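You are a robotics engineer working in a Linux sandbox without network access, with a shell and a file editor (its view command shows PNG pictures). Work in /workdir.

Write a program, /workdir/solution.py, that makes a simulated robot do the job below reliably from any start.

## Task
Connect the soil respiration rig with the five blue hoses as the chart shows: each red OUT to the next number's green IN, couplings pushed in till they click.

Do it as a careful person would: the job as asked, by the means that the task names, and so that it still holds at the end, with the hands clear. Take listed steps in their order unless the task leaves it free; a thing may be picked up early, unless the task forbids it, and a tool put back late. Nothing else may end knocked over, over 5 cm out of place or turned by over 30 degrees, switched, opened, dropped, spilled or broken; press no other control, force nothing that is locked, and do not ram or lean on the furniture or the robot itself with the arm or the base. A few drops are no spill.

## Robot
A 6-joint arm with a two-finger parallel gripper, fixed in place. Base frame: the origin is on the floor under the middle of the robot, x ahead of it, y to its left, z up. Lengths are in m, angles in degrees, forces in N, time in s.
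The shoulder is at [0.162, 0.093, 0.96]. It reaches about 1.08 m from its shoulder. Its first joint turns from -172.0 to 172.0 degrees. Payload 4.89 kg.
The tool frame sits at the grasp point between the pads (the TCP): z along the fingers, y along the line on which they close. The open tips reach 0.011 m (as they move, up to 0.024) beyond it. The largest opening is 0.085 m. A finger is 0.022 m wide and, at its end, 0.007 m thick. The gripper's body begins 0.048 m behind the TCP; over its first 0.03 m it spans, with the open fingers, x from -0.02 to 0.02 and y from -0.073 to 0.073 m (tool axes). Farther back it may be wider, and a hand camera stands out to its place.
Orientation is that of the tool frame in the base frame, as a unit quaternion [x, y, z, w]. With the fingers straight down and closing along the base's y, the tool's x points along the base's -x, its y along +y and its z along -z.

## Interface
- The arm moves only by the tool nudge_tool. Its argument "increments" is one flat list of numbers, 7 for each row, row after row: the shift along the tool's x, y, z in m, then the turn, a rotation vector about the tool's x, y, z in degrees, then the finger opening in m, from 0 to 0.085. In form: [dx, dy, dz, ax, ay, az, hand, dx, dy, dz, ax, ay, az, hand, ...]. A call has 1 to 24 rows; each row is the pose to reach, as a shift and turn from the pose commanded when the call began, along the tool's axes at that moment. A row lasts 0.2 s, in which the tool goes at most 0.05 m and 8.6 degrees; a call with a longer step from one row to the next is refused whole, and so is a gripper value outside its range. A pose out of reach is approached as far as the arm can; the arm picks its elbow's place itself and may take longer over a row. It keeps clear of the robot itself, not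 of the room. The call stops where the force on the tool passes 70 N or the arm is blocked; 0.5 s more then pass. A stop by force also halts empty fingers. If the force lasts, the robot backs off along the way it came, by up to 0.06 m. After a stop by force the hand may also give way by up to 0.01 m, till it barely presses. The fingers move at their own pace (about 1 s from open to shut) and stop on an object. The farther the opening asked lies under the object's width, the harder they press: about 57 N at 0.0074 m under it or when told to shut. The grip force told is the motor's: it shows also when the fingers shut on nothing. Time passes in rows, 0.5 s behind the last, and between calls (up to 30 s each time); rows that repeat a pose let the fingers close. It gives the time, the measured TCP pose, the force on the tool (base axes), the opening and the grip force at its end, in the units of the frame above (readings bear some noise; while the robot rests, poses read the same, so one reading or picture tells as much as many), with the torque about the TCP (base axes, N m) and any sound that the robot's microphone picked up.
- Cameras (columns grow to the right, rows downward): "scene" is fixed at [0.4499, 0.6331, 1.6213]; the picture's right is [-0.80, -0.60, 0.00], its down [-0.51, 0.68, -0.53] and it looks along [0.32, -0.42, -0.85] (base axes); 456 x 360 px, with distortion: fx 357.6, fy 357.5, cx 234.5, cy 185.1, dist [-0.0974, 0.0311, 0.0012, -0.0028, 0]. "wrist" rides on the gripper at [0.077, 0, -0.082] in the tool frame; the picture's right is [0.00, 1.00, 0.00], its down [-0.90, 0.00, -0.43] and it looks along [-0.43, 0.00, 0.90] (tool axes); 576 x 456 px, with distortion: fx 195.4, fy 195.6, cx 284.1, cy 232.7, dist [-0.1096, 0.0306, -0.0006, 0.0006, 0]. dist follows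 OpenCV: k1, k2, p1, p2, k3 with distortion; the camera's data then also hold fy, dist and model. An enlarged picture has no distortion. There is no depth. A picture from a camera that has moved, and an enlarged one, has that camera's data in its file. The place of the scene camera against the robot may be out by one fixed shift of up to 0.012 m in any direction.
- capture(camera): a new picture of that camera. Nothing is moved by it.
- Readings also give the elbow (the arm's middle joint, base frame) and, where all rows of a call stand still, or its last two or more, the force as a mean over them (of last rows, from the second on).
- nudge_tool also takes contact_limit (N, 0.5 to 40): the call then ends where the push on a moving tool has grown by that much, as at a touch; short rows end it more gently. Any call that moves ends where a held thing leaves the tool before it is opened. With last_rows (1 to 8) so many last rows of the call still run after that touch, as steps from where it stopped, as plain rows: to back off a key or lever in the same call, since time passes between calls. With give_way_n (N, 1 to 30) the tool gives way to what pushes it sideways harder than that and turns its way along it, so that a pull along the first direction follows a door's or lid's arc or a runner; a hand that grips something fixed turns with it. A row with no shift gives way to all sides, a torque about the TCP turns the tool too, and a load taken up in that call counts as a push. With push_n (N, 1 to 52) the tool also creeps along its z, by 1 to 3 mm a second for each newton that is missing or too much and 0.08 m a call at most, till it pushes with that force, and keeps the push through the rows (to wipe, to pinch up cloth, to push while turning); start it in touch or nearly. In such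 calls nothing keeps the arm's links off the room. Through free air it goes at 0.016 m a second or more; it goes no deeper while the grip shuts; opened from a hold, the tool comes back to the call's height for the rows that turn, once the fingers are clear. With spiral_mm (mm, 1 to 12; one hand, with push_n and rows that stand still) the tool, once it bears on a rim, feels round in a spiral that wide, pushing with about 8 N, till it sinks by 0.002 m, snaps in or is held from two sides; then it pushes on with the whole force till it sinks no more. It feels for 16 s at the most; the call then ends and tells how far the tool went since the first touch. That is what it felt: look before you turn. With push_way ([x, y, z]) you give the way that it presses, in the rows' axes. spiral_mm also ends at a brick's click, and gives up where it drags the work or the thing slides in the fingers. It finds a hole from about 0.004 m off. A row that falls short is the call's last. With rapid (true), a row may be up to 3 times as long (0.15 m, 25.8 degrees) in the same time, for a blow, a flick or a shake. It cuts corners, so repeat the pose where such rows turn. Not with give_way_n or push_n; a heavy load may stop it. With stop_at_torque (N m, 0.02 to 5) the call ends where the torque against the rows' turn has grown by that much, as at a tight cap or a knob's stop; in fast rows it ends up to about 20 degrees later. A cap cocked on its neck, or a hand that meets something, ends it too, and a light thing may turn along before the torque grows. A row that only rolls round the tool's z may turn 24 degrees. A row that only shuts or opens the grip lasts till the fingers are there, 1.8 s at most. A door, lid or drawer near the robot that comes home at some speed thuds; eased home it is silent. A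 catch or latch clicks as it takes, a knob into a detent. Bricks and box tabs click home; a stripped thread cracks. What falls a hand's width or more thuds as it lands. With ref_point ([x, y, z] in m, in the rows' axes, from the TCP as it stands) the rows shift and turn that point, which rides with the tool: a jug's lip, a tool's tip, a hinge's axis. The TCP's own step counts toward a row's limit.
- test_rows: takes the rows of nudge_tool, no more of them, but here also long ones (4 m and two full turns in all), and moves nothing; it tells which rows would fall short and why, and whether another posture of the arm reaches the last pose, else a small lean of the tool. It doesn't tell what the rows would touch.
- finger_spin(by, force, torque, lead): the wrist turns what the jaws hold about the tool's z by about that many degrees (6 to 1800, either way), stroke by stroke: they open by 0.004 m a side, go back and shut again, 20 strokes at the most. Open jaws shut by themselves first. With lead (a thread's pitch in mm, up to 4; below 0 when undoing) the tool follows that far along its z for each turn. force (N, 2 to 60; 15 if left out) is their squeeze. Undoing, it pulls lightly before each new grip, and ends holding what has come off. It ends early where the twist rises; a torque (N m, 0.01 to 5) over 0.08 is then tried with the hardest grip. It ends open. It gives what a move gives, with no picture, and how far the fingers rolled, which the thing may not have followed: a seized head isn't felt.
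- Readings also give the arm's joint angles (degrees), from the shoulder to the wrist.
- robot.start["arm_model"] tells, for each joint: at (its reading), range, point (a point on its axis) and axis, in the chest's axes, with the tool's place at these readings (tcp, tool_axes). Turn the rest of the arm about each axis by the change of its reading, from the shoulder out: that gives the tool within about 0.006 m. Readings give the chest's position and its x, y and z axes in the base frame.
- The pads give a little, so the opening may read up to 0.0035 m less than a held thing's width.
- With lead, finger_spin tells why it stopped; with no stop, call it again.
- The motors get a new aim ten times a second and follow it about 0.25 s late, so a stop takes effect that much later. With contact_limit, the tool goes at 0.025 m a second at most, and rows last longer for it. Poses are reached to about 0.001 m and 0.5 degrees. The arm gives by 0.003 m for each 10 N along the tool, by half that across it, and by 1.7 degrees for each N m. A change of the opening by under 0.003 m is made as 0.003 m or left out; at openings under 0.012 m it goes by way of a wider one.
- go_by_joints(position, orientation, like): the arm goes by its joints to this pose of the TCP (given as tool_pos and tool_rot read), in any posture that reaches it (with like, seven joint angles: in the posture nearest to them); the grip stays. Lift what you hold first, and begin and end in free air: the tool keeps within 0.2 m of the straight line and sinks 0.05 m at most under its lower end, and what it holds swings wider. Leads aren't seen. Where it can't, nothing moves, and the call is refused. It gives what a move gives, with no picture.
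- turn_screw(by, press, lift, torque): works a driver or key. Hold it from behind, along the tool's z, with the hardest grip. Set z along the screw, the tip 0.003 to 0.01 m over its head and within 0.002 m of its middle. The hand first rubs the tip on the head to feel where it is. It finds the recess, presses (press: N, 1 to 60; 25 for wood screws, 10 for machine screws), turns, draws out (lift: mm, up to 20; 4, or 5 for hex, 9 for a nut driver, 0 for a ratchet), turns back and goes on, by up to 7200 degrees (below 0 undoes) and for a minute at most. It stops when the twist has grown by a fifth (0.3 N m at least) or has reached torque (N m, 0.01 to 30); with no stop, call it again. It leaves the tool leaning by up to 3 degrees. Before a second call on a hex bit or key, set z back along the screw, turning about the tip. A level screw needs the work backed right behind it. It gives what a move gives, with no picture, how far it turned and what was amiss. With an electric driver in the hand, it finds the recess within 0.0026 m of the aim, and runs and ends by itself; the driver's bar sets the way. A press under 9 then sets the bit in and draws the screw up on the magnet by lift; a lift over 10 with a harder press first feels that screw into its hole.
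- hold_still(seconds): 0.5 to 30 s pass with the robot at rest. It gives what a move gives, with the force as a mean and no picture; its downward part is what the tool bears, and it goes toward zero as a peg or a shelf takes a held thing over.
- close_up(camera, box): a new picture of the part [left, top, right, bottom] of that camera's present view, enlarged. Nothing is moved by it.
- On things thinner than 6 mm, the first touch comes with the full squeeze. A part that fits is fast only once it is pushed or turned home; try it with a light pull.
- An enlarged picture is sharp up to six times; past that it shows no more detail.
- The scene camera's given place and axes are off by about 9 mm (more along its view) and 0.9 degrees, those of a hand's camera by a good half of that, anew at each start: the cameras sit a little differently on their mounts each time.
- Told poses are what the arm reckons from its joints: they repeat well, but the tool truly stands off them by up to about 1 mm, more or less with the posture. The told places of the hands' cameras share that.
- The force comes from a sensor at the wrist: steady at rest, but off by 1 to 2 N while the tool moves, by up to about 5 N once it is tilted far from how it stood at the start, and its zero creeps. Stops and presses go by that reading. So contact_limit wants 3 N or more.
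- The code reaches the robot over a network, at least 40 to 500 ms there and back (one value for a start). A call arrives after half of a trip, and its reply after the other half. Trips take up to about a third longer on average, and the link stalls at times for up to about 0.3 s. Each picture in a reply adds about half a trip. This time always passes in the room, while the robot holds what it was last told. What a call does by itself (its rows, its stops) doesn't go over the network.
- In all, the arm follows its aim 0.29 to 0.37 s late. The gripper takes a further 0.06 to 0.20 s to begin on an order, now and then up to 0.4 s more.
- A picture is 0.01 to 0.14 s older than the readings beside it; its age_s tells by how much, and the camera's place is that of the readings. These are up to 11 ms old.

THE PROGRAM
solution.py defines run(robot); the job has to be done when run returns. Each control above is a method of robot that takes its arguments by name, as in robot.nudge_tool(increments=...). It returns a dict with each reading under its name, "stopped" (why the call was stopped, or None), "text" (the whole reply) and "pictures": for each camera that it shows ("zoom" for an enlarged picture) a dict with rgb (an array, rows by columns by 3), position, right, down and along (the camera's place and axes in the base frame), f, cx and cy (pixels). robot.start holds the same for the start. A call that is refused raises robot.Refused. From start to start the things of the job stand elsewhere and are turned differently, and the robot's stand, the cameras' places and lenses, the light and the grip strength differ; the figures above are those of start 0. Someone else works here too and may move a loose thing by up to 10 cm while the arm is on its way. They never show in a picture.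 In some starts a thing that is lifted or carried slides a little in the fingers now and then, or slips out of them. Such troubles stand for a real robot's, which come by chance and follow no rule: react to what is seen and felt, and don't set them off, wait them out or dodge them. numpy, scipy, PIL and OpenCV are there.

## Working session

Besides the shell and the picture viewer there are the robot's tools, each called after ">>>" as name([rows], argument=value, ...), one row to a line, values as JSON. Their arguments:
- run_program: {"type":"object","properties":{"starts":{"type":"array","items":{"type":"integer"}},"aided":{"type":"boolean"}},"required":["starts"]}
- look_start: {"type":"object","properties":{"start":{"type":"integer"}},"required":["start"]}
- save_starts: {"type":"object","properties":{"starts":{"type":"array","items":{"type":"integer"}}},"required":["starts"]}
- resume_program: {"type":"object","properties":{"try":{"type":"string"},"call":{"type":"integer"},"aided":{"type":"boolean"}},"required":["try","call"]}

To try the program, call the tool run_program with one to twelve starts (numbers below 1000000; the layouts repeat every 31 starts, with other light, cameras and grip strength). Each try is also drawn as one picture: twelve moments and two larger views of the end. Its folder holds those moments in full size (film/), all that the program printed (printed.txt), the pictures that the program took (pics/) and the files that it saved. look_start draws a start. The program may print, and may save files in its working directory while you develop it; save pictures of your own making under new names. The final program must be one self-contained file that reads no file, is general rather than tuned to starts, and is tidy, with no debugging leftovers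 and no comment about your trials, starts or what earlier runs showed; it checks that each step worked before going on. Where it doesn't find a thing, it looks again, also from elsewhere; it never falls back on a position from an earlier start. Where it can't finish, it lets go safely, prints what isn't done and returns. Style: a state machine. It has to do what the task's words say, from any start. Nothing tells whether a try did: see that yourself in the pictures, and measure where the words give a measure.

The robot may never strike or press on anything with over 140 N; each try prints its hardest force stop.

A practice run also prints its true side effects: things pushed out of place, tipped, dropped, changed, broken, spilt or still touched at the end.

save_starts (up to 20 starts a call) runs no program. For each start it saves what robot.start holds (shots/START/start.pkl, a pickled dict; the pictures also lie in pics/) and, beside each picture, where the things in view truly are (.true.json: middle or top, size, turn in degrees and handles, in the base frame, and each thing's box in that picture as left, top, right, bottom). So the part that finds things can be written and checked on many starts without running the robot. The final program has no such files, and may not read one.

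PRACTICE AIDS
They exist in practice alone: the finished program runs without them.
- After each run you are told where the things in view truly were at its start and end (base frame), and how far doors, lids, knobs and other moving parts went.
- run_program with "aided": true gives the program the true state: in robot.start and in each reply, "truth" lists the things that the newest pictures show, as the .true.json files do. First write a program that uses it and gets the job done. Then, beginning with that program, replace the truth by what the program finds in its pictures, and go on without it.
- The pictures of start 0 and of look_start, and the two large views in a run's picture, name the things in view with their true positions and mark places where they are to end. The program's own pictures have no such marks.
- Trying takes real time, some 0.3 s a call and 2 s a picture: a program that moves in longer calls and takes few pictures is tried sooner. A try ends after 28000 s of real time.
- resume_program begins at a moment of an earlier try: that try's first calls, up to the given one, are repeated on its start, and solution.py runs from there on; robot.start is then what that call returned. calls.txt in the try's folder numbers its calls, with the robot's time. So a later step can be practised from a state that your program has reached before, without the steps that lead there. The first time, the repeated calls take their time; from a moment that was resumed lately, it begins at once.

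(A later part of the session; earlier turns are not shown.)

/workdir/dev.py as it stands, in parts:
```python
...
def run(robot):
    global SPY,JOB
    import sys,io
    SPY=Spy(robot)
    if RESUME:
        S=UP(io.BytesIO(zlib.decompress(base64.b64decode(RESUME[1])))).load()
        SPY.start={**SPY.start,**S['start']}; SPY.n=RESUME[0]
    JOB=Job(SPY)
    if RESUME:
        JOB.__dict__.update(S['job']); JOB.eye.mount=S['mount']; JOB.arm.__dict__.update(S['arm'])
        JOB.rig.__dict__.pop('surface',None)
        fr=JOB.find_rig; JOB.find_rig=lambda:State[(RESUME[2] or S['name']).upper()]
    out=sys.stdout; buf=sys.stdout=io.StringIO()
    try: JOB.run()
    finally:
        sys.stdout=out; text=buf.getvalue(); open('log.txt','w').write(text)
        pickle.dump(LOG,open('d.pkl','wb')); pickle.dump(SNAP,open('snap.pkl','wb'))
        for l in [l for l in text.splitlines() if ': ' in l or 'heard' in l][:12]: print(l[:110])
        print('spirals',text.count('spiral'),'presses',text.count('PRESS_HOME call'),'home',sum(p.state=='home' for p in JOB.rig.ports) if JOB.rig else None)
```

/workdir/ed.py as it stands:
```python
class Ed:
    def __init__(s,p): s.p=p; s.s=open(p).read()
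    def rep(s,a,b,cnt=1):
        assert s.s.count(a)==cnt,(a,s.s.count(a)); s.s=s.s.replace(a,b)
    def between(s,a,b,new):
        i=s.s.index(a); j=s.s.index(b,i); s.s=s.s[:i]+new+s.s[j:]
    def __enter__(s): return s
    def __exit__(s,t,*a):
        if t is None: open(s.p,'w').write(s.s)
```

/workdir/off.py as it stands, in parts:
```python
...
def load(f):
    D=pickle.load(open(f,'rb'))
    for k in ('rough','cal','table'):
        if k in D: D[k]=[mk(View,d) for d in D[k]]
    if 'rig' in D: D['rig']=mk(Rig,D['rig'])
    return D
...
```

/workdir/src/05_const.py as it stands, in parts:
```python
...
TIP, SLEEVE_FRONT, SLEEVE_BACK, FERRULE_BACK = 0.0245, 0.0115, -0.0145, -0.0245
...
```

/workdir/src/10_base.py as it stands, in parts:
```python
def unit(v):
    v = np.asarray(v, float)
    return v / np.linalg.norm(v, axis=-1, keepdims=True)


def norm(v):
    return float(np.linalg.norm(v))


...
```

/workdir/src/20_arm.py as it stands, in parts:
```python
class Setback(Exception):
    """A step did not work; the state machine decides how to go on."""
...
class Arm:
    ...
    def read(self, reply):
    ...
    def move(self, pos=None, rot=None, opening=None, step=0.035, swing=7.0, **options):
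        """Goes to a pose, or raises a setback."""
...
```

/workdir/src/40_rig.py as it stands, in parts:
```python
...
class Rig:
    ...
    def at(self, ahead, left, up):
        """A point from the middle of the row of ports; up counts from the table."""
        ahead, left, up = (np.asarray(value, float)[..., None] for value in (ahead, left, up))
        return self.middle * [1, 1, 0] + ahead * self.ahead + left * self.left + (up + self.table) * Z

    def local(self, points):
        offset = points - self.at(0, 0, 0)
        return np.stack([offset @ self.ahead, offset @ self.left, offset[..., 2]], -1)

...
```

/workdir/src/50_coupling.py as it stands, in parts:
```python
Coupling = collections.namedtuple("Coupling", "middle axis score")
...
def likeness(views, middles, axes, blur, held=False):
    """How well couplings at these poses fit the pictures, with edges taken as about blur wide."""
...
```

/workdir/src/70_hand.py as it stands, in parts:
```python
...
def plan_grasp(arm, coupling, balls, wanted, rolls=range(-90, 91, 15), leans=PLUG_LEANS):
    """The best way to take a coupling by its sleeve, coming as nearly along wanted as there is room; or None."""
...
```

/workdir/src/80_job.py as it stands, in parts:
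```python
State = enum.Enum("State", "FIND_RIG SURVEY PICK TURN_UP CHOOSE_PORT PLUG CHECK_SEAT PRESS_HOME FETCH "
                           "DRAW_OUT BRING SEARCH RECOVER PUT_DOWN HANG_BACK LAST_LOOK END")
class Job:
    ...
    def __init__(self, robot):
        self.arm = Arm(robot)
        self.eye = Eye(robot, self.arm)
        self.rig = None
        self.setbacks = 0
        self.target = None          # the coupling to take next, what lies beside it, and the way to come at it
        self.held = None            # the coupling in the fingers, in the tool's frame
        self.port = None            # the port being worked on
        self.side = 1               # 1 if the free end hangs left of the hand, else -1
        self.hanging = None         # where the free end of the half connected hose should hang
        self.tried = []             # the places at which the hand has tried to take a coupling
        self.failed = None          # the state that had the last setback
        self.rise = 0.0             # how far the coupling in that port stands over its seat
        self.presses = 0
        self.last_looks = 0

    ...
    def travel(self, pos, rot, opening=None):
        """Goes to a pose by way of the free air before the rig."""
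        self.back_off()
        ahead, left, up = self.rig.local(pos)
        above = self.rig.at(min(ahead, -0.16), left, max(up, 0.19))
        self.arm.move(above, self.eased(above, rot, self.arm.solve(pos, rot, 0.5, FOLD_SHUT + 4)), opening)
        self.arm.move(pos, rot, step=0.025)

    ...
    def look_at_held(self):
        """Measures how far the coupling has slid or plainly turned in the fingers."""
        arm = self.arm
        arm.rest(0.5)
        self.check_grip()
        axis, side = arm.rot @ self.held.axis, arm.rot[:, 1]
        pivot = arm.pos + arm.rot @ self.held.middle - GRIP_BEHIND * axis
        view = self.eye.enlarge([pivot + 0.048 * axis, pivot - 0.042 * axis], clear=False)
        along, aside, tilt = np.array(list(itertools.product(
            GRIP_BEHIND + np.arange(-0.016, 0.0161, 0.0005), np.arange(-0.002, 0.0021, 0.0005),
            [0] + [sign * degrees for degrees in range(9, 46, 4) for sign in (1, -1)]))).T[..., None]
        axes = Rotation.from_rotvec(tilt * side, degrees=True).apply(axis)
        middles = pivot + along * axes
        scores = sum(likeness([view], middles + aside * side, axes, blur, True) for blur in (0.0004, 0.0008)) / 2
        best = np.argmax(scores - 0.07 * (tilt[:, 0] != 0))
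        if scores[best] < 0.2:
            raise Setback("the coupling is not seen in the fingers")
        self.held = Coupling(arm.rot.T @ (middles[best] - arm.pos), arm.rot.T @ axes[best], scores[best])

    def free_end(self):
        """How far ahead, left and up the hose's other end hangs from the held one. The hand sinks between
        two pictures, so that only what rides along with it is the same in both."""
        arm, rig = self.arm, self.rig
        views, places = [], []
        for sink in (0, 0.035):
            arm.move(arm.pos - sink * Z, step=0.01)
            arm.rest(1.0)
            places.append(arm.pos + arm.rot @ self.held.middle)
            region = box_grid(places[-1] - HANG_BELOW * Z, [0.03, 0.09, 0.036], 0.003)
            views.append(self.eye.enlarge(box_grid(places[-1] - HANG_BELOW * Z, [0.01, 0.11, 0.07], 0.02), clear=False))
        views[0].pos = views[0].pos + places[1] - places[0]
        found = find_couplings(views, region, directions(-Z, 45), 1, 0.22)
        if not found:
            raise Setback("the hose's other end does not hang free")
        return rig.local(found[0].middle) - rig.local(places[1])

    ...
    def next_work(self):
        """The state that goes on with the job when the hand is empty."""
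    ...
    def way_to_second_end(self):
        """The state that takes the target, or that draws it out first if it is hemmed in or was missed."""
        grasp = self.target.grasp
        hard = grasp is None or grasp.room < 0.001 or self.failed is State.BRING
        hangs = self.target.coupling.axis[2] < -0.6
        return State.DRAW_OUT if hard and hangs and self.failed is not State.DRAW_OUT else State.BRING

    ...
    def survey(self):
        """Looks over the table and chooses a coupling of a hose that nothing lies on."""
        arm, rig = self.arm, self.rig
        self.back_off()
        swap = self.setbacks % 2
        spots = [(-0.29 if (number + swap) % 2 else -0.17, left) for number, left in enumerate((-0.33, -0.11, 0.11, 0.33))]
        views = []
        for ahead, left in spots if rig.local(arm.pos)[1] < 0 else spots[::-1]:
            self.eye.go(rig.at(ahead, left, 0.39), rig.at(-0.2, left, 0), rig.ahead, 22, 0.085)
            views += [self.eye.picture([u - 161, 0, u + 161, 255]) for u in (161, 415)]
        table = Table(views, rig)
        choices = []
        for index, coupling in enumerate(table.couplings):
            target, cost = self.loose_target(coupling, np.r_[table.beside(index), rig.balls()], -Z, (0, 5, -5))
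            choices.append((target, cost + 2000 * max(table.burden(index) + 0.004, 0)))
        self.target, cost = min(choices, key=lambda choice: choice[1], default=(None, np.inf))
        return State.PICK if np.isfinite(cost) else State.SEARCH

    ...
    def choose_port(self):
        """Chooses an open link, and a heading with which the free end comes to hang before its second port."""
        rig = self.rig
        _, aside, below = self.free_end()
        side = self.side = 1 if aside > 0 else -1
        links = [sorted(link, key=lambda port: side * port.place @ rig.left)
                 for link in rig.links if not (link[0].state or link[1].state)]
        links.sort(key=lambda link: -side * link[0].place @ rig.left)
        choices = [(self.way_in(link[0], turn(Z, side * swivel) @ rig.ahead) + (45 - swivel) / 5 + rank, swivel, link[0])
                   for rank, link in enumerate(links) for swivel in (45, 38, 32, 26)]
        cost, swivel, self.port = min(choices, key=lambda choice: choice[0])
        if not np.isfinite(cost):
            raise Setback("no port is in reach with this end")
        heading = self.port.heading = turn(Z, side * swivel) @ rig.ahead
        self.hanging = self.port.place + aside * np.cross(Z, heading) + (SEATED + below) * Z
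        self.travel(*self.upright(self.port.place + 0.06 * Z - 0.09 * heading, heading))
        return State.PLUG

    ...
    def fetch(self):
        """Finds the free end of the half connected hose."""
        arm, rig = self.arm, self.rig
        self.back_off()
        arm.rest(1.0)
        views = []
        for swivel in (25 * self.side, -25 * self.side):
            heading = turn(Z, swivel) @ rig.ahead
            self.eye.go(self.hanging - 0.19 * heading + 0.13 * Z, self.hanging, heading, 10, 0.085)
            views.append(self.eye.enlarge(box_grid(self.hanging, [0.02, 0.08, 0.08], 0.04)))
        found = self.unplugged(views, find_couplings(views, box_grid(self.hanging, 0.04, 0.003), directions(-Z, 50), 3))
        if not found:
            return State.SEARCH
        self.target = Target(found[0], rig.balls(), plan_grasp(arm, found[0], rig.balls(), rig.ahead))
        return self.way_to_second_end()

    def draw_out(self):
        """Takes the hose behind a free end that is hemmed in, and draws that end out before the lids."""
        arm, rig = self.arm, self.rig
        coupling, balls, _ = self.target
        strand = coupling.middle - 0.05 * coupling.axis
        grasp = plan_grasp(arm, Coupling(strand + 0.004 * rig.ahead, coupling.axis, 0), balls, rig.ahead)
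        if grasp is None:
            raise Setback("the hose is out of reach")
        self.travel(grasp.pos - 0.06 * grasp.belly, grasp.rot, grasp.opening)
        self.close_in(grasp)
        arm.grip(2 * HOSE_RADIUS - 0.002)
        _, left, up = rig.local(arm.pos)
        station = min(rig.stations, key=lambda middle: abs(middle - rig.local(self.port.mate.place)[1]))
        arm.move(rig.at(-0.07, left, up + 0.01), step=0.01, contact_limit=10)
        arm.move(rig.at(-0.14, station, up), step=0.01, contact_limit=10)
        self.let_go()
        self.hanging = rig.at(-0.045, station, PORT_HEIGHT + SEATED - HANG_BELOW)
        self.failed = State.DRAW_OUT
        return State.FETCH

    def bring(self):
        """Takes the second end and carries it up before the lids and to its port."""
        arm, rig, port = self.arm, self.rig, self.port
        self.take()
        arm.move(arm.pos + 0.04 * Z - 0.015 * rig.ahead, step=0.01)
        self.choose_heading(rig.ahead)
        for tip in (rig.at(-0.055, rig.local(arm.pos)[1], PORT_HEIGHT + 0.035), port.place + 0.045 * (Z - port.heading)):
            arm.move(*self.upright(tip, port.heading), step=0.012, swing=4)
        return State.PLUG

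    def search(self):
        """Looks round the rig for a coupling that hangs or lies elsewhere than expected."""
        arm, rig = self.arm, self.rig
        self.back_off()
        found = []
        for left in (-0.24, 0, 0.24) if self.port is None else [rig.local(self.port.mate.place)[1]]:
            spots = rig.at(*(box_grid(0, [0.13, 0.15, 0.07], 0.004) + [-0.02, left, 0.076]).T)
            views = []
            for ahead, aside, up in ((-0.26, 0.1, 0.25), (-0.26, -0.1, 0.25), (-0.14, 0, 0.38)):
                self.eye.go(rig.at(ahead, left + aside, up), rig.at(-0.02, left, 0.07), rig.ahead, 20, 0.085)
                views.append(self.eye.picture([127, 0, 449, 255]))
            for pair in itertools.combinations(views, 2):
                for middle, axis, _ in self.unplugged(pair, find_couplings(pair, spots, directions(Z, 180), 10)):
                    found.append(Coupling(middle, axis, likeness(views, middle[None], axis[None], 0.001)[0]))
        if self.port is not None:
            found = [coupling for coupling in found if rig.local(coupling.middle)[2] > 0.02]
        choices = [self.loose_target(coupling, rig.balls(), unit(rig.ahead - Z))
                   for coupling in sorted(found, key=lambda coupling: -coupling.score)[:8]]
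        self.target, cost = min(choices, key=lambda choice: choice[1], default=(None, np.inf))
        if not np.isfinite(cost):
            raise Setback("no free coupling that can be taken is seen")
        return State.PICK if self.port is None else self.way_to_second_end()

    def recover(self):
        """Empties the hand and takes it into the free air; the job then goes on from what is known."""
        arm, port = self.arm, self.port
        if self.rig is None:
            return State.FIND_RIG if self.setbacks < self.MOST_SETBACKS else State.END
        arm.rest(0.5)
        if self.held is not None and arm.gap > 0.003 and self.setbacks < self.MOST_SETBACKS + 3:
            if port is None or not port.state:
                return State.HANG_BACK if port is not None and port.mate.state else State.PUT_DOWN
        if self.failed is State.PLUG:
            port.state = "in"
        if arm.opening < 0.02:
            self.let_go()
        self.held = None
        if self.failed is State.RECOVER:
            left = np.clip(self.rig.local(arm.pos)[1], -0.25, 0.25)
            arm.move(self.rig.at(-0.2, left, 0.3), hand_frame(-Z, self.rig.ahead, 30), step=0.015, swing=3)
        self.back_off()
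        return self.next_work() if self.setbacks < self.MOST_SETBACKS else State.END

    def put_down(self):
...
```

View /workdir/pics/m.png

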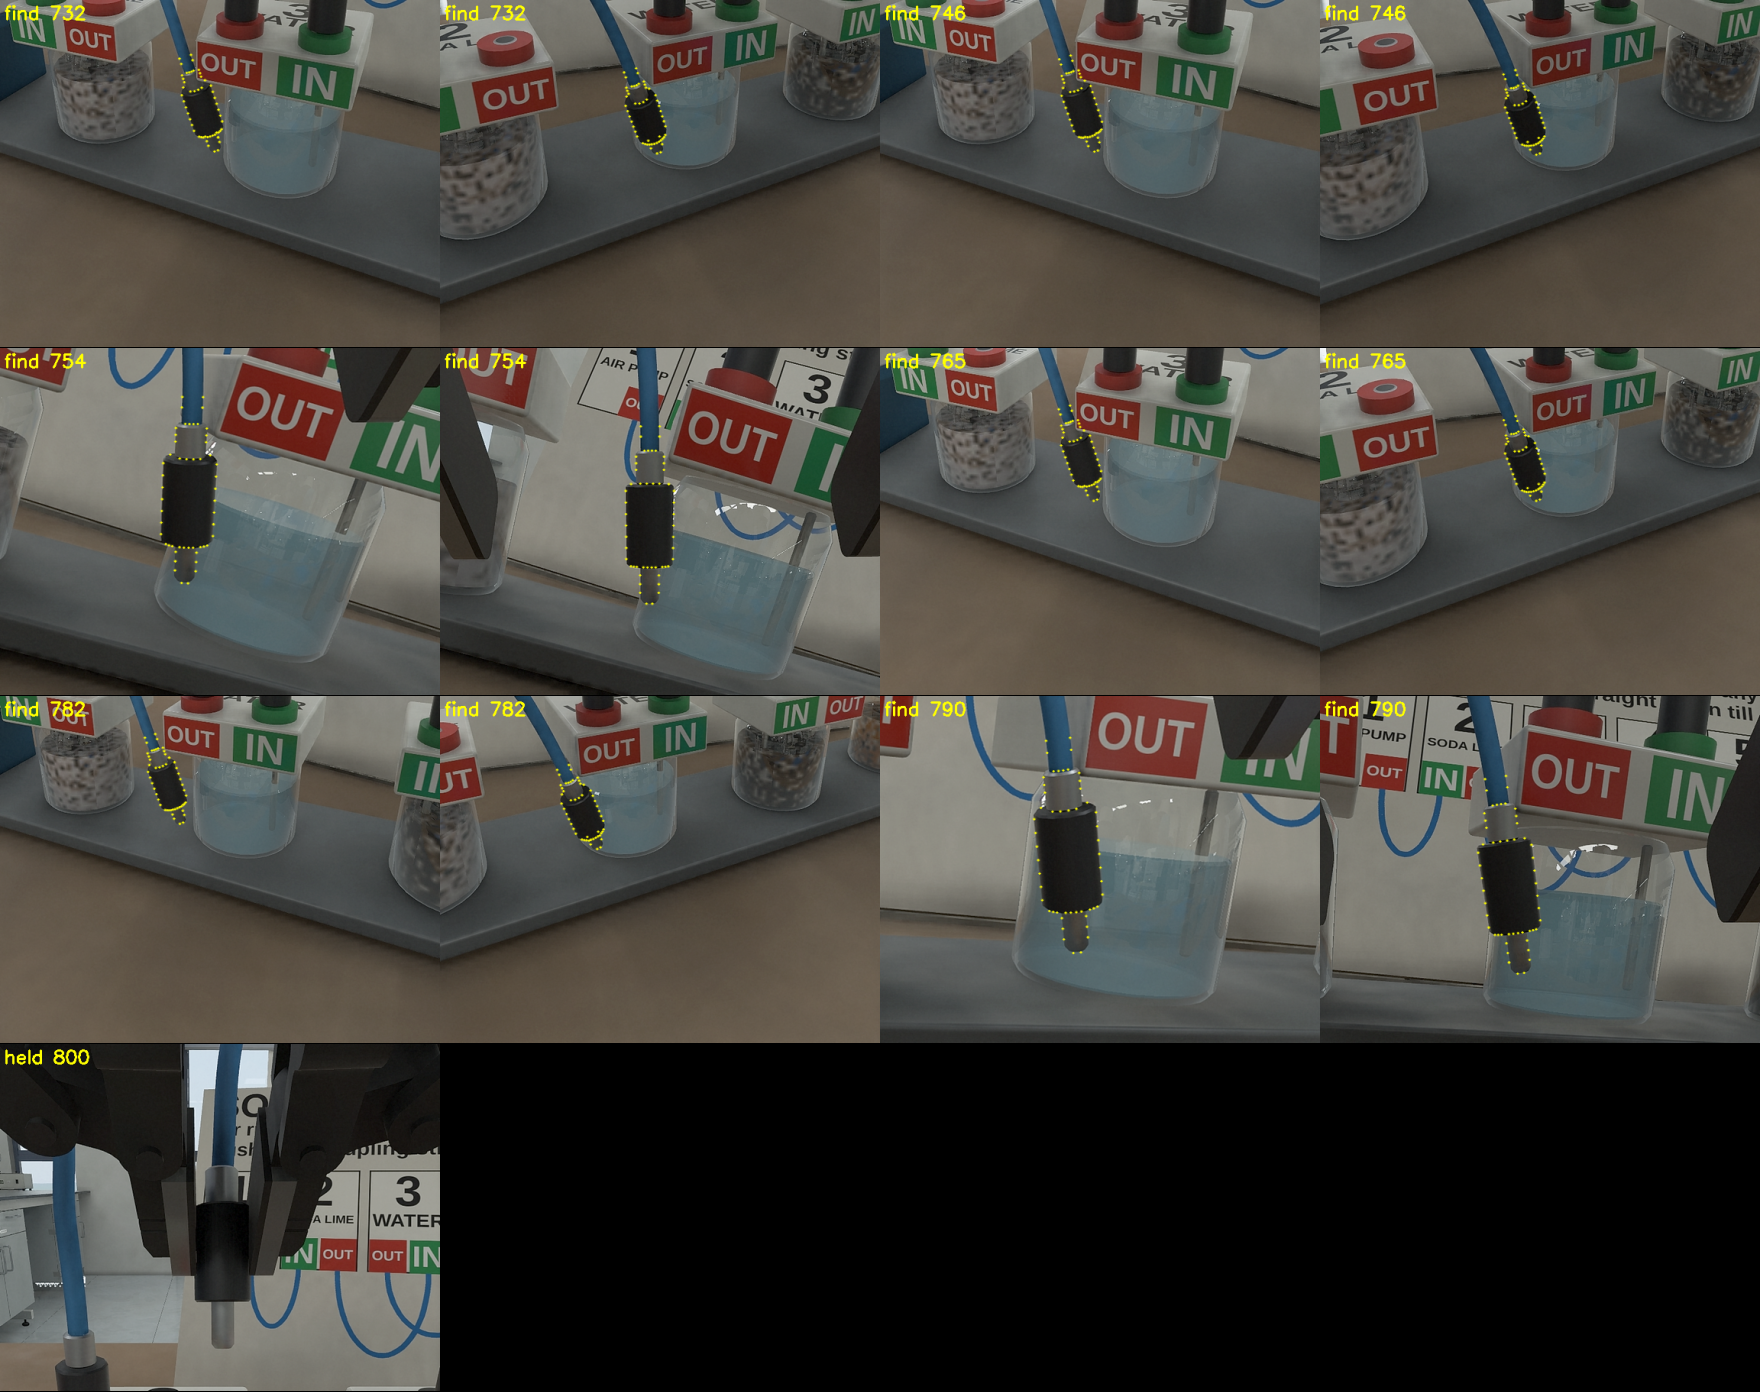

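```bash
cd /workdir && cat > e1.py <<'EOF'
from ed import Ed
with Ed('src/80_job.py') as e:
    e.between('''            [0] + [sign * degrees''','''    def free_end''','''            [tilt for tilt in range(-45, 46, 3) if abs(tilt) != 6]))).T[..., None]
        axes = Rotation.from_rotvec(tilt * side, degrees=True).apply(axis)
        middles = pivot + along * axes + aside * side
        scores = sum(likeness([view], middles, axes, blur, True) for blur in (0.0004, 0.0008)) / 2
        turned = np.abs(tilt[:, 0]) > 6
        best = np.argmax(scores - 0.04 * turned)
        if scores[best] < 0.2:
            raise Setback("the coupling is not seen in the fingers")
        axis = axes[best] if turned[best] else axis
        self.held = Coupling(arm.rot.T @ (pivot + along[best] * axis - arm.pos), arm.rot.T @ axis, scores[best])

''')
    e.rep('''            choices.append((target, cost + 2000''','''            if target and self.wanted_side * (table.hoses[index].mean(0) - coupling.middle) @ target.grasp.rot[:, 1] < 0:
                cost += 5
            choices.append((target, cost + 2000''')
    e.rep('''        """Looks over the table and chooses a coupling of a hose that nothing lies on."""''',
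'''        """Looks over the table and chooses a coupling of a hose that nothing lies on. If all hoses are taken by
        the same end, the links can be made in a row, with no hose yet on the side that the hand comes from."""''')
    e.rep('''        self.side = 1               # 1 if the free end hangs left of the hand, else -1
''','''        self.wanted_side = 1        # 1 if the free end had best hang left of the hand, else -1
''')
    e.rep("side = self.side = 1 if aside > 0 else -1","side = 1 if aside > 0 else -1")
    e.rep('''        if not np.isfinite(cost):
            raise Setback("no port is in reach with this end")''','''        if not np.isfinite(cost):
            self.wanted_side = -side
            raise Setback("no port is in reach with this end")''')
    e.rep("for swivel in (25 * self.side, -25 * self.side):","for swivel in (25, -25):")
    e.between('''        strand = coupling.middle - 0.05''','''        self.travel(grasp.pos - 0.06''','''        way = unit(coupling.axis - Z)
        spots = coupling.middle + FERRULE_BACK * coupling.axis + 0.005 * rig.ahead - np.c_[[0.025, 0.04, 0.055]] * way
        grasps = [plan_grasp(arm, Coupling(spot, way, 0), balls, rig.ahead) for spot in spots]
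        grasp = min(filter(None, grasps), key=lambda grasp: grasp.cost - 300 * min(grasp.room, 0.008), default=None)
        if grasp is None:
            raise Setback("the hose is out of reach")
''')
    e.rep("rig.at(-0.14, station, up)","rig.at(-0.15, station, up)")
    e.rep('''        arm.move(arm.pos + 0.04 * Z - 0.015 * rig.ahead, step=0.01)
''','''        arm.move(arm.pos - 0.03 * self.target.grasp.belly + 0.005 * Z, step=0.01)
''')
    e.rep('''        """Looks round the rig for a coupling that hangs or lies elsewhere than expected."""
        arm, rig = self.arm, self.rig
''','''        """Looks round the rig, or round the port being worked on, for a coupling that has gone astray."""
        rig, port = self.rig, self.port
        half_done = port is not None and port.mate.state
''')
    e.rep('''for left in (-0.24, 0, 0.24) if self.port is None else [rig.local(self.port.mate.place)[1]]:''',
          '''for left in (-0.24, 0, 0.24) if port is None else [rig.local((port.place + port.mate.place) / 2)[1]]:''')
    e.rep('''        if self.port is not None:
            found = [coupling''','''        if port is not None:
            found = [coupling''')
    e.rep('''        if not np.isfinite(cost):
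            raise Setback("no free coupling that can be taken is seen")
        return State.PICK if self.port is None else self.way_to_second_end()
''','''        if np.isfinite(cost):
            return self.way_to_second_end() if half_done else State.PICK
        if port is None or half_done:
            raise Setback("no free coupling that can be taken is seen")
        return self.next_work()
''')
    e.rep('''        return self.next_work() if self.setbacks < self.MOST_SETBACKS else State.END
''','''        if self.setbacks >= self.MOST_SETBACKS:
            return State.END
        lost = self.failed in (State.CHOOSE_PORT, State.CHECK_SEAT) and port and not (port.state or port.mate.state)
        return State.SEARCH if lost else self.next_work()
''')
with Ed('dev.py') as e:
    e.rep("JOB.__dict__.update(S['job']);","JOB.__dict__.update(S['job']);")
EOF
python3 e1.py && ./build.sh dev.py && cat > t17.py <<'EOF'
from off import *
import sys
A=[]
for d in sorted(glob.glob('runs/029*')+glob.glob('runs/030*')):
    L=pickle.load(open(d+'/d.pkl','rb')); E=[];PE=[]
    for i,l in enumerate(L):
        if l['kind']!='held' or l['found'][0][2]>0.915: continue
        r=[m for m in L[i:] if m['kind']=='rise'][0]
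        f=lambda l,p:min([np.array(t['centre']) for t in l['truth'] if t['name']=='hose coupling'],key=lambda c:norm(c-p))
        eh=l['found'][0]-f(l,l['found'][0]); ep=r['port']-f(r,r['port'])
        h=unit(l['rot'][:,2]*[1,1,0]); e=(ep-eh)*1000; E.append([e[0],e[1],e@h,e@np.cross(Z,h)]); PE.append(ep[:2]*1000)
    E=np.array(E); A.append(E); print(d[5:],'port err',np.mean(PE,0).round(1),'miss',E.mean(0).round(1),'sd',E.std(0).round(1),'spirals',open(d+'/log.txt').read().count('spiral'))
A=np.concatenate(A); print(np.percentile(np.hypot(A[:,0],A[:,1]),[50,90,100]))
EOF
python3 t17.py
```

```text
029_start11 port err [ 1.4 -0.6] miss [ 1.  -0.7  0.8 -0.6] sd [0.9 0.3 0.9 0.7] spirals 5
029_start12 port err [ 1.7 -0.5] miss [ 0.7 -0.6  0.5 -0.5] sd [0.8 0.2 0.8 0.7] spirals 2
029_start4 port err [-0.6 -0.5] miss [-0.1 -0.8  0.1 -0.8] sd [0.8 0.5 0.8 0.5] spirals 3
029_start7 port err [ 0.8 -2.1] miss [ 0.5 -1.4  0.3 -1.1] sd [0.6 0.5 1.1 0.6] spirals 2
029_start8 port err [1.4 1. ] miss [0.7 1.1 0.4 1. ] sd [0.5 0.4 0.6 0.6] spirals 5
029_start9 port err [-1.4 -1.5] miss [-0.9 -1.5 -0.6 -1.2] sd [1.5 0.5 1.6 0.9] spirals 5
030_start13 port err [1.1 0.9] miss [0.6 0.6 0.5 0.7] sd [0.5 0.4 0.6 0.5] spirals 3
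030_start14 port err [-0.2 -2.5] miss [-0.4 -1.8 -0.8 -1.6] sd [0.8 0.6 1.1 0.4] spirals 4
030_start15 port err [ 0.1 -1.5] miss [ 0.2 -1.2  0.4 -1. ] sd [0.4 0.4 0.7 0.5] spirals 1
030_start16 port err [1.2 0.4] miss [ 0.   0.4 -0.1  0.2] sd [0.7 0.5 0.8 0.5] spirals 1
030_start18 port err [ 0.3 -0.9] miss [ 0.  -0.8  0.2 -0.7] sd [0.4 0.4 0.6 0.4] spirals 2
030_start19 port err [-1.8  0.1] miss [-0.8 -0.  -0.8 -0. ] sd [0.9 0.7 0.9 0.7] spirals 2
[1.296  2.1208 4.3669]
```

```bash
cd /workdir && ls && cat build.sh && wc -l src/*.py solution.py
```

```text
__pycache__
build.sh
dev.py
e1.py
ed.py
exp1.py
exp2.py
exp3.py
held.pkl
lib0.py
mkres.py
mont.py
off.py
pics
res.py
runs
shots
show.sh
solution.py
src
src_v1
src_v2
start0
t1.py
t10.py
t11.py
t12.py
t13.py
t14.py
t15.py
t16.py
t17.py
t2.py
t3.py
t4.py
t5.py
t6.py
t7.py
t8.py
t9.py
tab.py
x1.py
x2.py
#!/bin/bash
# build.sh extra...: solution.py from src plus dev files
cd /workdir; cat src/[0-9]*.py "$@" > solution.py; python3 -m py_compile solution.py
    13 src/00_head.py
    28 src/05_const.py
    85 src/10_base.py
   160 src/20_arm.py
    53 src/30_eye.py
   169 src/40_rig.py
   134 src/50_coupling.py
    84 src/60_table.py
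    58 src/70_hand.py
   552 src/80_job.py
  1444 solution.py
  2780 total
```

```bash
cd /workdir && cat src/00_head.py src/05_const.py src/10_base.py src/20_arm.py
```

```text
import collections
import enum
import functools
import itertools

import cv2
import numpy as np
from scipy import ndimage
from scipy.optimize import least_squares
from scipy.spatial.distance import cdist
from scipy.spatial.transform import Rotation

X, Y, Z = np.eye(3)

# The rig, in m.
PORT_HEIGHT = 0.107         # top of a port over the table
PORT_PAIR = 0.04            # between the two ports of one station
COLLAR_RADIUS = 0.011
LID_BOTTOM, LID_TOP = 0.075, 0.097      # over the table
LID_AHEAD, LID_HALF = 0.019, 0.0355     # a lid's middle ahead of the row of ports; half its width
JAR_RADIUS = 0.031
BOARD_HEIGHT, BOARD_FRONT = 0.010, -0.031
ARCH_HEIGHT = 0.27          # a connected hose's top over the table

# A coupling, along its axis from its middle towards its tip, in m.
TIP, SLEEVE_FRONT, SLEEVE_BACK, FERRULE_BACK = 0.0245, 0.0115, -0.0145, -0.0245
TIP_RADIUS, SLEEVE_RADIUS, FERRULE_RADIUS, HOSE_RADIUS = 0.0032, 0.0079, 0.0045, 0.003
SEATED = 0.012              # the middle of a coupling that has clicked, over its port
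MOST_RISE = 0.0022          # a coupling seen higher than this over its seat has not clicked
SEATING_PUSH = 28           # in N; takes up the play that is left after the click
HOSE_LENGTH = 0.315         # between the ferrules
HANG_BELOW = 0.064          # how much lower than an upright coupling the other end of its hose hangs

# The hand, in m.
PAD_END, PAD_HALF = 0.0235, 0.011       # the pads' ends beyond the TCP when they hold a sleeve; half their width
GRIP_BEHIND = 0.007         # the middle of the pads' hold behind a coupling's middle
PLUG_LEANS = (55, 45, 65)   # degrees between the fingers and a coupling's axis with which it can be plugged
STEEP_LEANS = (90, 110)     # and those with which it can only be laid elsewhere
CLEAR_ROWS = 0.56           # the share of the hand camera's picture that lies above the fingers
FOLD_OPEN, FOLD_SHUT = 145, 154         # the fifth joint's limit, in degrees, that keeps the fingers off the forearm
WRIST_ROOM = 0.095          # kept between the wrist's joints and the table


def unit(v):
    v = np.asarray(v, float)
    return v / np.linalg.norm(v, axis=-1, keepdims=True)


def norm(v):
    return float(np.linalg.norm(v))


def turn(axis, degrees):
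    return Rotation.from_rotvec(unit(axis) * degrees, degrees=True).as_matrix()


def rotvec(matrix):
    return Rotation.from_matrix(matrix).as_rotvec(degrees=True)


def angle(a, b):
    return float(np.degrees(np.arccos(np.clip(unit(a) @ unit(b), -1, 1))))


def across(v, axis):
    """The part of v that is square to the unit vector axis."""
    return v - np.sum(v * axis, -1, keepdims=True) * axis


class View:
    """One picture with its camera model; mount corrects the told place of the camera."""

    def __init__(self, picture, mount=None):
        self.rgb = np.asarray(picture["rgb"])
        self.f = np.array([picture["f"], picture.get("fy", picture["f"])], float)
        self.centre = np.array([picture["cx"], picture["cy"]], float)
        self.dist = np.array(picture.get("dist", np.zeros(5)), float)
        self.told_pos = np.array(picture["position"], float)
        axes = np.stack([picture["right"], picture["down"], picture["along"]], 1)
        self.told_rot = Rotation.from_matrix(axes).as_matrix()
        self.size = np.array(self.rgb.shape[1::-1])
        self.set_mount(np.zeros(6) if mount is None else mount)

    def set_mount(self, mount):
        self.pos = self.told_pos + self.told_rot @ mount[:3]
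        self.rot = self.told_rot @ Rotation.from_rotvec(mount[3:]).as_matrix()

    def project(self, points):
        """Pixels of points; those behind or far beside the camera land far outside."""
        q = (np.asarray(points) - self.pos) @ self.rot
        depth = np.maximum(q[..., 2], 1e-4)
        x, y = q[..., 0] / depth, q[..., 1] / depth
        k1, k2, p1, p2 = self.dist[:4]
        r2 = np.minimum(x * x + y * y, 25.0)
        k = 1 + k1 * r2 + k2 * r2 * r2
        u = x * k + 2 * p1 * x * y + p2 * (r2 + 2 * x * x)
        v = y * k + p1 * (r2 + 2 * y * y) + 2 * p2 * x * y
        return np.clip(np.stack([u, v], -1) * self.f + self.centre, -1e4, 1e4)

    def rays(self, pixels):
        pixels = np.asarray(pixels, float)
        lens = np.array([[self.f[0], 0, self.centre[0]], [0, self.f[1], self.centre[1]], [0, 0, 1]])
        flat = cv2.undistortPointsIter(pixels.reshape(-1, 1, 2), lens, self.dist, None, None,
                                       (cv2.TERM_CRITERIA_COUNT, 30, 0)).reshape(-1, 2)
        rays = unit(np.c_[flat, np.ones(len(flat))]) @ self.rot.T
        return rays.reshape(pixels.shape[:-1] + (3,))

    def tones(self):
        """Two values a pixel: the logarithm of its brightness, and how blue it is."""
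        r, g, b = np.moveaxis(cv2.GaussianBlur(self.rgb.astype(np.float32), (0, 0), 0.7), -1, 0)
        return np.dstack([np.log((r + g + b) / 3 + 10), (b - r) / (b + r + 30)])

    def sample(self, points, image=None):
        """The tones, or the values of image, where points are seen; not a number outside the picture."""
        image = self.tones if image is None else image
        pixels = self.project(points).astype(np.float32).reshape(-1, 2)
        block = np.resize(pixels, (len(pixels) // 1024 + 1, 1024, 2))
        values = cv2.remap(image, block, None, cv2.INTER_LINEAR, borderValue=(np.nan,) * 4)
        return values.reshape(block.size // 2, -1)[:len(pixels)].reshape(points.shape[:-1] + image.shape[2:])


def box_grid(middle, half, step):
    """Points that fill a box."""
    ranges = [np.arange(-reach, reach + step / 2, step) for reach in np.broadcast_to(half, 3)]
    return middle + np.stack(np.meshgrid(*ranges, indexing="ij"), -1).reshape(-1, 3)


class Setback(Exception):
    """A step did not work; the state machine decides how to go on."""


class Kinematics:
    """The arm's joints, used to stay inside their ranges."""

    USED = [0, 1, 3, 4, 5, 6]

    def __init__(self, start):
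        model = start["arm_model"]
        self.origin = np.array(start["chest position"], float)
        self.at = np.array(model["at"], float)[self.USED]
        self.low, self.high = np.array(model["range"], float)[self.USED].T
        self.points = np.array(model["point"], float)[self.USED]
        self.axes = unit(np.array(model["axis"], float)[self.USED])
        self.tcp = np.array(model["tcp"], float)
        self.tool = Rotation.from_matrix(np.array(model["tool_axes"], float).T).as_matrix()

    def forward(self, joints):
        """Tool position and rotation, and each joint's point and axis."""
        turns = Rotation.from_rotvec(self.axes * (joints - self.at)[:, None], degrees=True).as_matrix()
        rot, shift, points, axes = np.eye(3), self.origin, [], []
        for point, axis, step in zip(self.points, self.axes, turns):
            points.append(rot @ point + shift)
            axes.append(rot @ axis)
            rot = rot @ step
            shift = points[-1] - rot @ point
        return rot @ self.tcp + shift, rot @ self.tool, np.array(points), np.array(axes)

    def solve(self, pos, rot, seed, margin, fold):
        """Joint angles for a pose in the posture of seed, or None."""
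        joints = np.array(seed, float)
        for _ in range(40):
            at, held, points, axes = self.forward(joints)
            error = np.r_[pos - at, 0.3 * np.radians(rotvec(rot @ held.T))]
            if norm(error) < 2e-4:
                joints[5] = (joints[5] + 180) % 360 - 180
                inside = np.all((joints > self.low + margin) & (joints < self.high - margin))
                return joints if inside and joints[2] > 12 and 15 < joints[4] < fold else None
            jacobian = np.c_[np.cross(axes, at - points), 0.3 * axes].T
            step = np.degrees(np.linalg.solve(jacobian.T @ jacobian + 1e-5 * np.eye(6), jacobian.T @ error))
            joints += step * min(1.0, 20 / np.abs(step[:5]).max(initial=1e-9))
        return None


class Arm:
    """Moves in the base frame, on top of the robot's rows."""

    def __init__(self, robot):
        self.robot = robot
        self.kinematics = Kinematics(robot.start)
        self.opening = float(robot.start["finger_gap"])
        self.floor = -np.inf
        self.clicked = False
        self.read(robot.start)

    def read(self, reply):
        self.reply = reply
        self.pos = np.array(reply["tool_pos"], float)
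        self.rot = Rotation.from_quat(reply["tool_rot"]).as_matrix()
        self.joints = np.array(reply["joint angles"], float)[Kinematics.USED]
        self.gap = float(reply["finger_gap"])
        self.force = np.array(reply.get("mean force", reply["contact_force"]), float)
        self.clicked |= any(sound in str(reply.get("heard")) for sound in ("snap", "click"))
        return reply

    def solve(self, pos, rot, margin=1.5, fold=FOLD_OPEN):
        """Joint angles for a pose, from a seed that has the elbow up and the wrist unflipped."""
        heading = np.degrees(np.arctan2(pos[1], pos[0])) - 10
        seed = np.array([heading, 30, 100, 150, 90, 0.0])
        held = self.kinematics.forward(seed)[1]
        seed[5] = np.degrees(np.arctan2(rot[:, 0] @ held[:, 1], rot[:, 0] @ held[:, 0]))
        joints = self.kinematics.solve(pos, rot, seed, margin, fold)
        if joints is None or self.kinematics.forward(joints)[2][3:, 2].min() < self.floor + WRIST_ROOM:
            return None
        return joints

    def reaches(self, places, rot, margin=2.5, fold=FOLD_OPEN):
        """Whether the tool can go through these places, turned as rot, with no joint at its end."""
        solved = [self.solve(pos, rot, margin, fold) for pos in places]
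        return all(joints is not None for joints in solved) and np.ptp(solved, axis=0).max() < 90

    def rows(self, poses, **options):
        """Runs poses, given in the base frame, as the rows of one call."""
        rows = [np.r_[self.rot.T @ (pos - self.pos), rotvec(self.rot.T @ rot), self.opening] for pos, rot in poses]
        return self.read(self.robot.nudge_tool(increments=np.concatenate(rows).tolist(), **options))

    def path(self, pos, rot, step, swing):
        """A straight line on which the tool turns as the joints do, so never through a joint's end."""
        goal = self.solve(pos, rot, 0.5, FOLD_SHUT + 4)
        if goal is None:
            raise Setback("a pose is out of reach")
        shares = np.linspace(0, 1, 41)
        turns = Rotation.from_matrix([self.kinematics.forward(self.joints + s * (goal - self.joints))[1]
                                      for s in shares])
        longest = np.degrees((turns[1:] * turns[:-1].inv()).magnitude()).max() * 40
        count = int(max(norm(pos - self.pos) / step, longest / swing)) + 1
        slack = rotvec(turns[0].as_matrix().T @ self.rot)
        poses = []
        for s in np.arange(1, count) / count:
            held = self.kinematics.forward(self.joints + s * (goal - self.joints))[1]
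            poses.append((self.pos + s * (pos - self.pos),
                          held @ Rotation.from_rotvec((1 - s) * slack, degrees=True).as_matrix()))
        return poses + [(pos, rot)]

    def move(self, pos=None, rot=None, opening=None, step=0.035, swing=7.0, **options):
        """Goes to a pose, or raises a setback."""
        pos = self.pos if pos is None else np.asarray(pos, float)
        rot = self.rot if rot is None else rot
        if opening is not None:
            self.opening = float(opening)
        while True:
            poses = self.path(pos, rot, step, swing)
            if self.rows(poses[:20], **options)["stopped"]:
                raise Setback("the arm " + self.reply["stopped"].split(";")[0])
            if len(poses) <= 20:
                break
        if norm(pos - self.pos) > 0.01:
            raise Setback("the arm fell short of a pose")

    def settle(self, pos, rot):
        """Takes out what a move has left."""
        if norm(pos - self.pos) > 0.0004 or norm(rotvec(self.rot.T @ rot)) > 0.4:
            self.move(pos, rot, step=0.004, swing=2.0)

    def press_down(self, lowest, most, step=0.003):
        """Presses in short steps till the tool is at height lowest or bears most newtons; after a click, less
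        will do. The push is then taken off again. Gives the height that was reached."""
        begin, idle, asked = self.pos, self.force[2], 0.0
        while self.pos[2] > lowest and self.force[2] - idle < most and asked < 0.07:
            asked += step
            if self.rows([(self.pos - step * Z, self.rot)] * 2)["stopped"]:
                raise Setback("a push " + self.reply["stopped"].split(";")[0])
            if self.clicked:
                most = min(most, SEATING_PUSH)
        reached = self.pos[2]
        self.rows([(self.pos + (asked - (begin[2] - reached)) * Z, self.rot)] * 2)
        return reached

    def hemmed_in(self):
        """Whether the hand meets resistance a little to both sides, along the line on which the fingers close."""
        way, idle, pushes = self.rot[:, 1], self.force, []
        for shift in (0.0035, -0.007, 0.0035):
            self.rows([(self.pos + shift * way, self.rot)] * 3)
            pushes.append((self.force - idle) @ way)
        return pushes[0] < -2.5 and pushes[1] > 2.5

    def give_way(self, idle):
        """Yields to what pushes the hand sideways, beyond the force idle."""
        self.rows([(self.pos + 0.0004 * across(self.force - idle, Z), self.rot)] * 3)

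    def grip(self, opening):
        self.opening = float(opening)
        self.rows([(self.pos, self.rot)])

    def rest(self, seconds):
        self.read(self.robot.hold_still(seconds=seconds))
```

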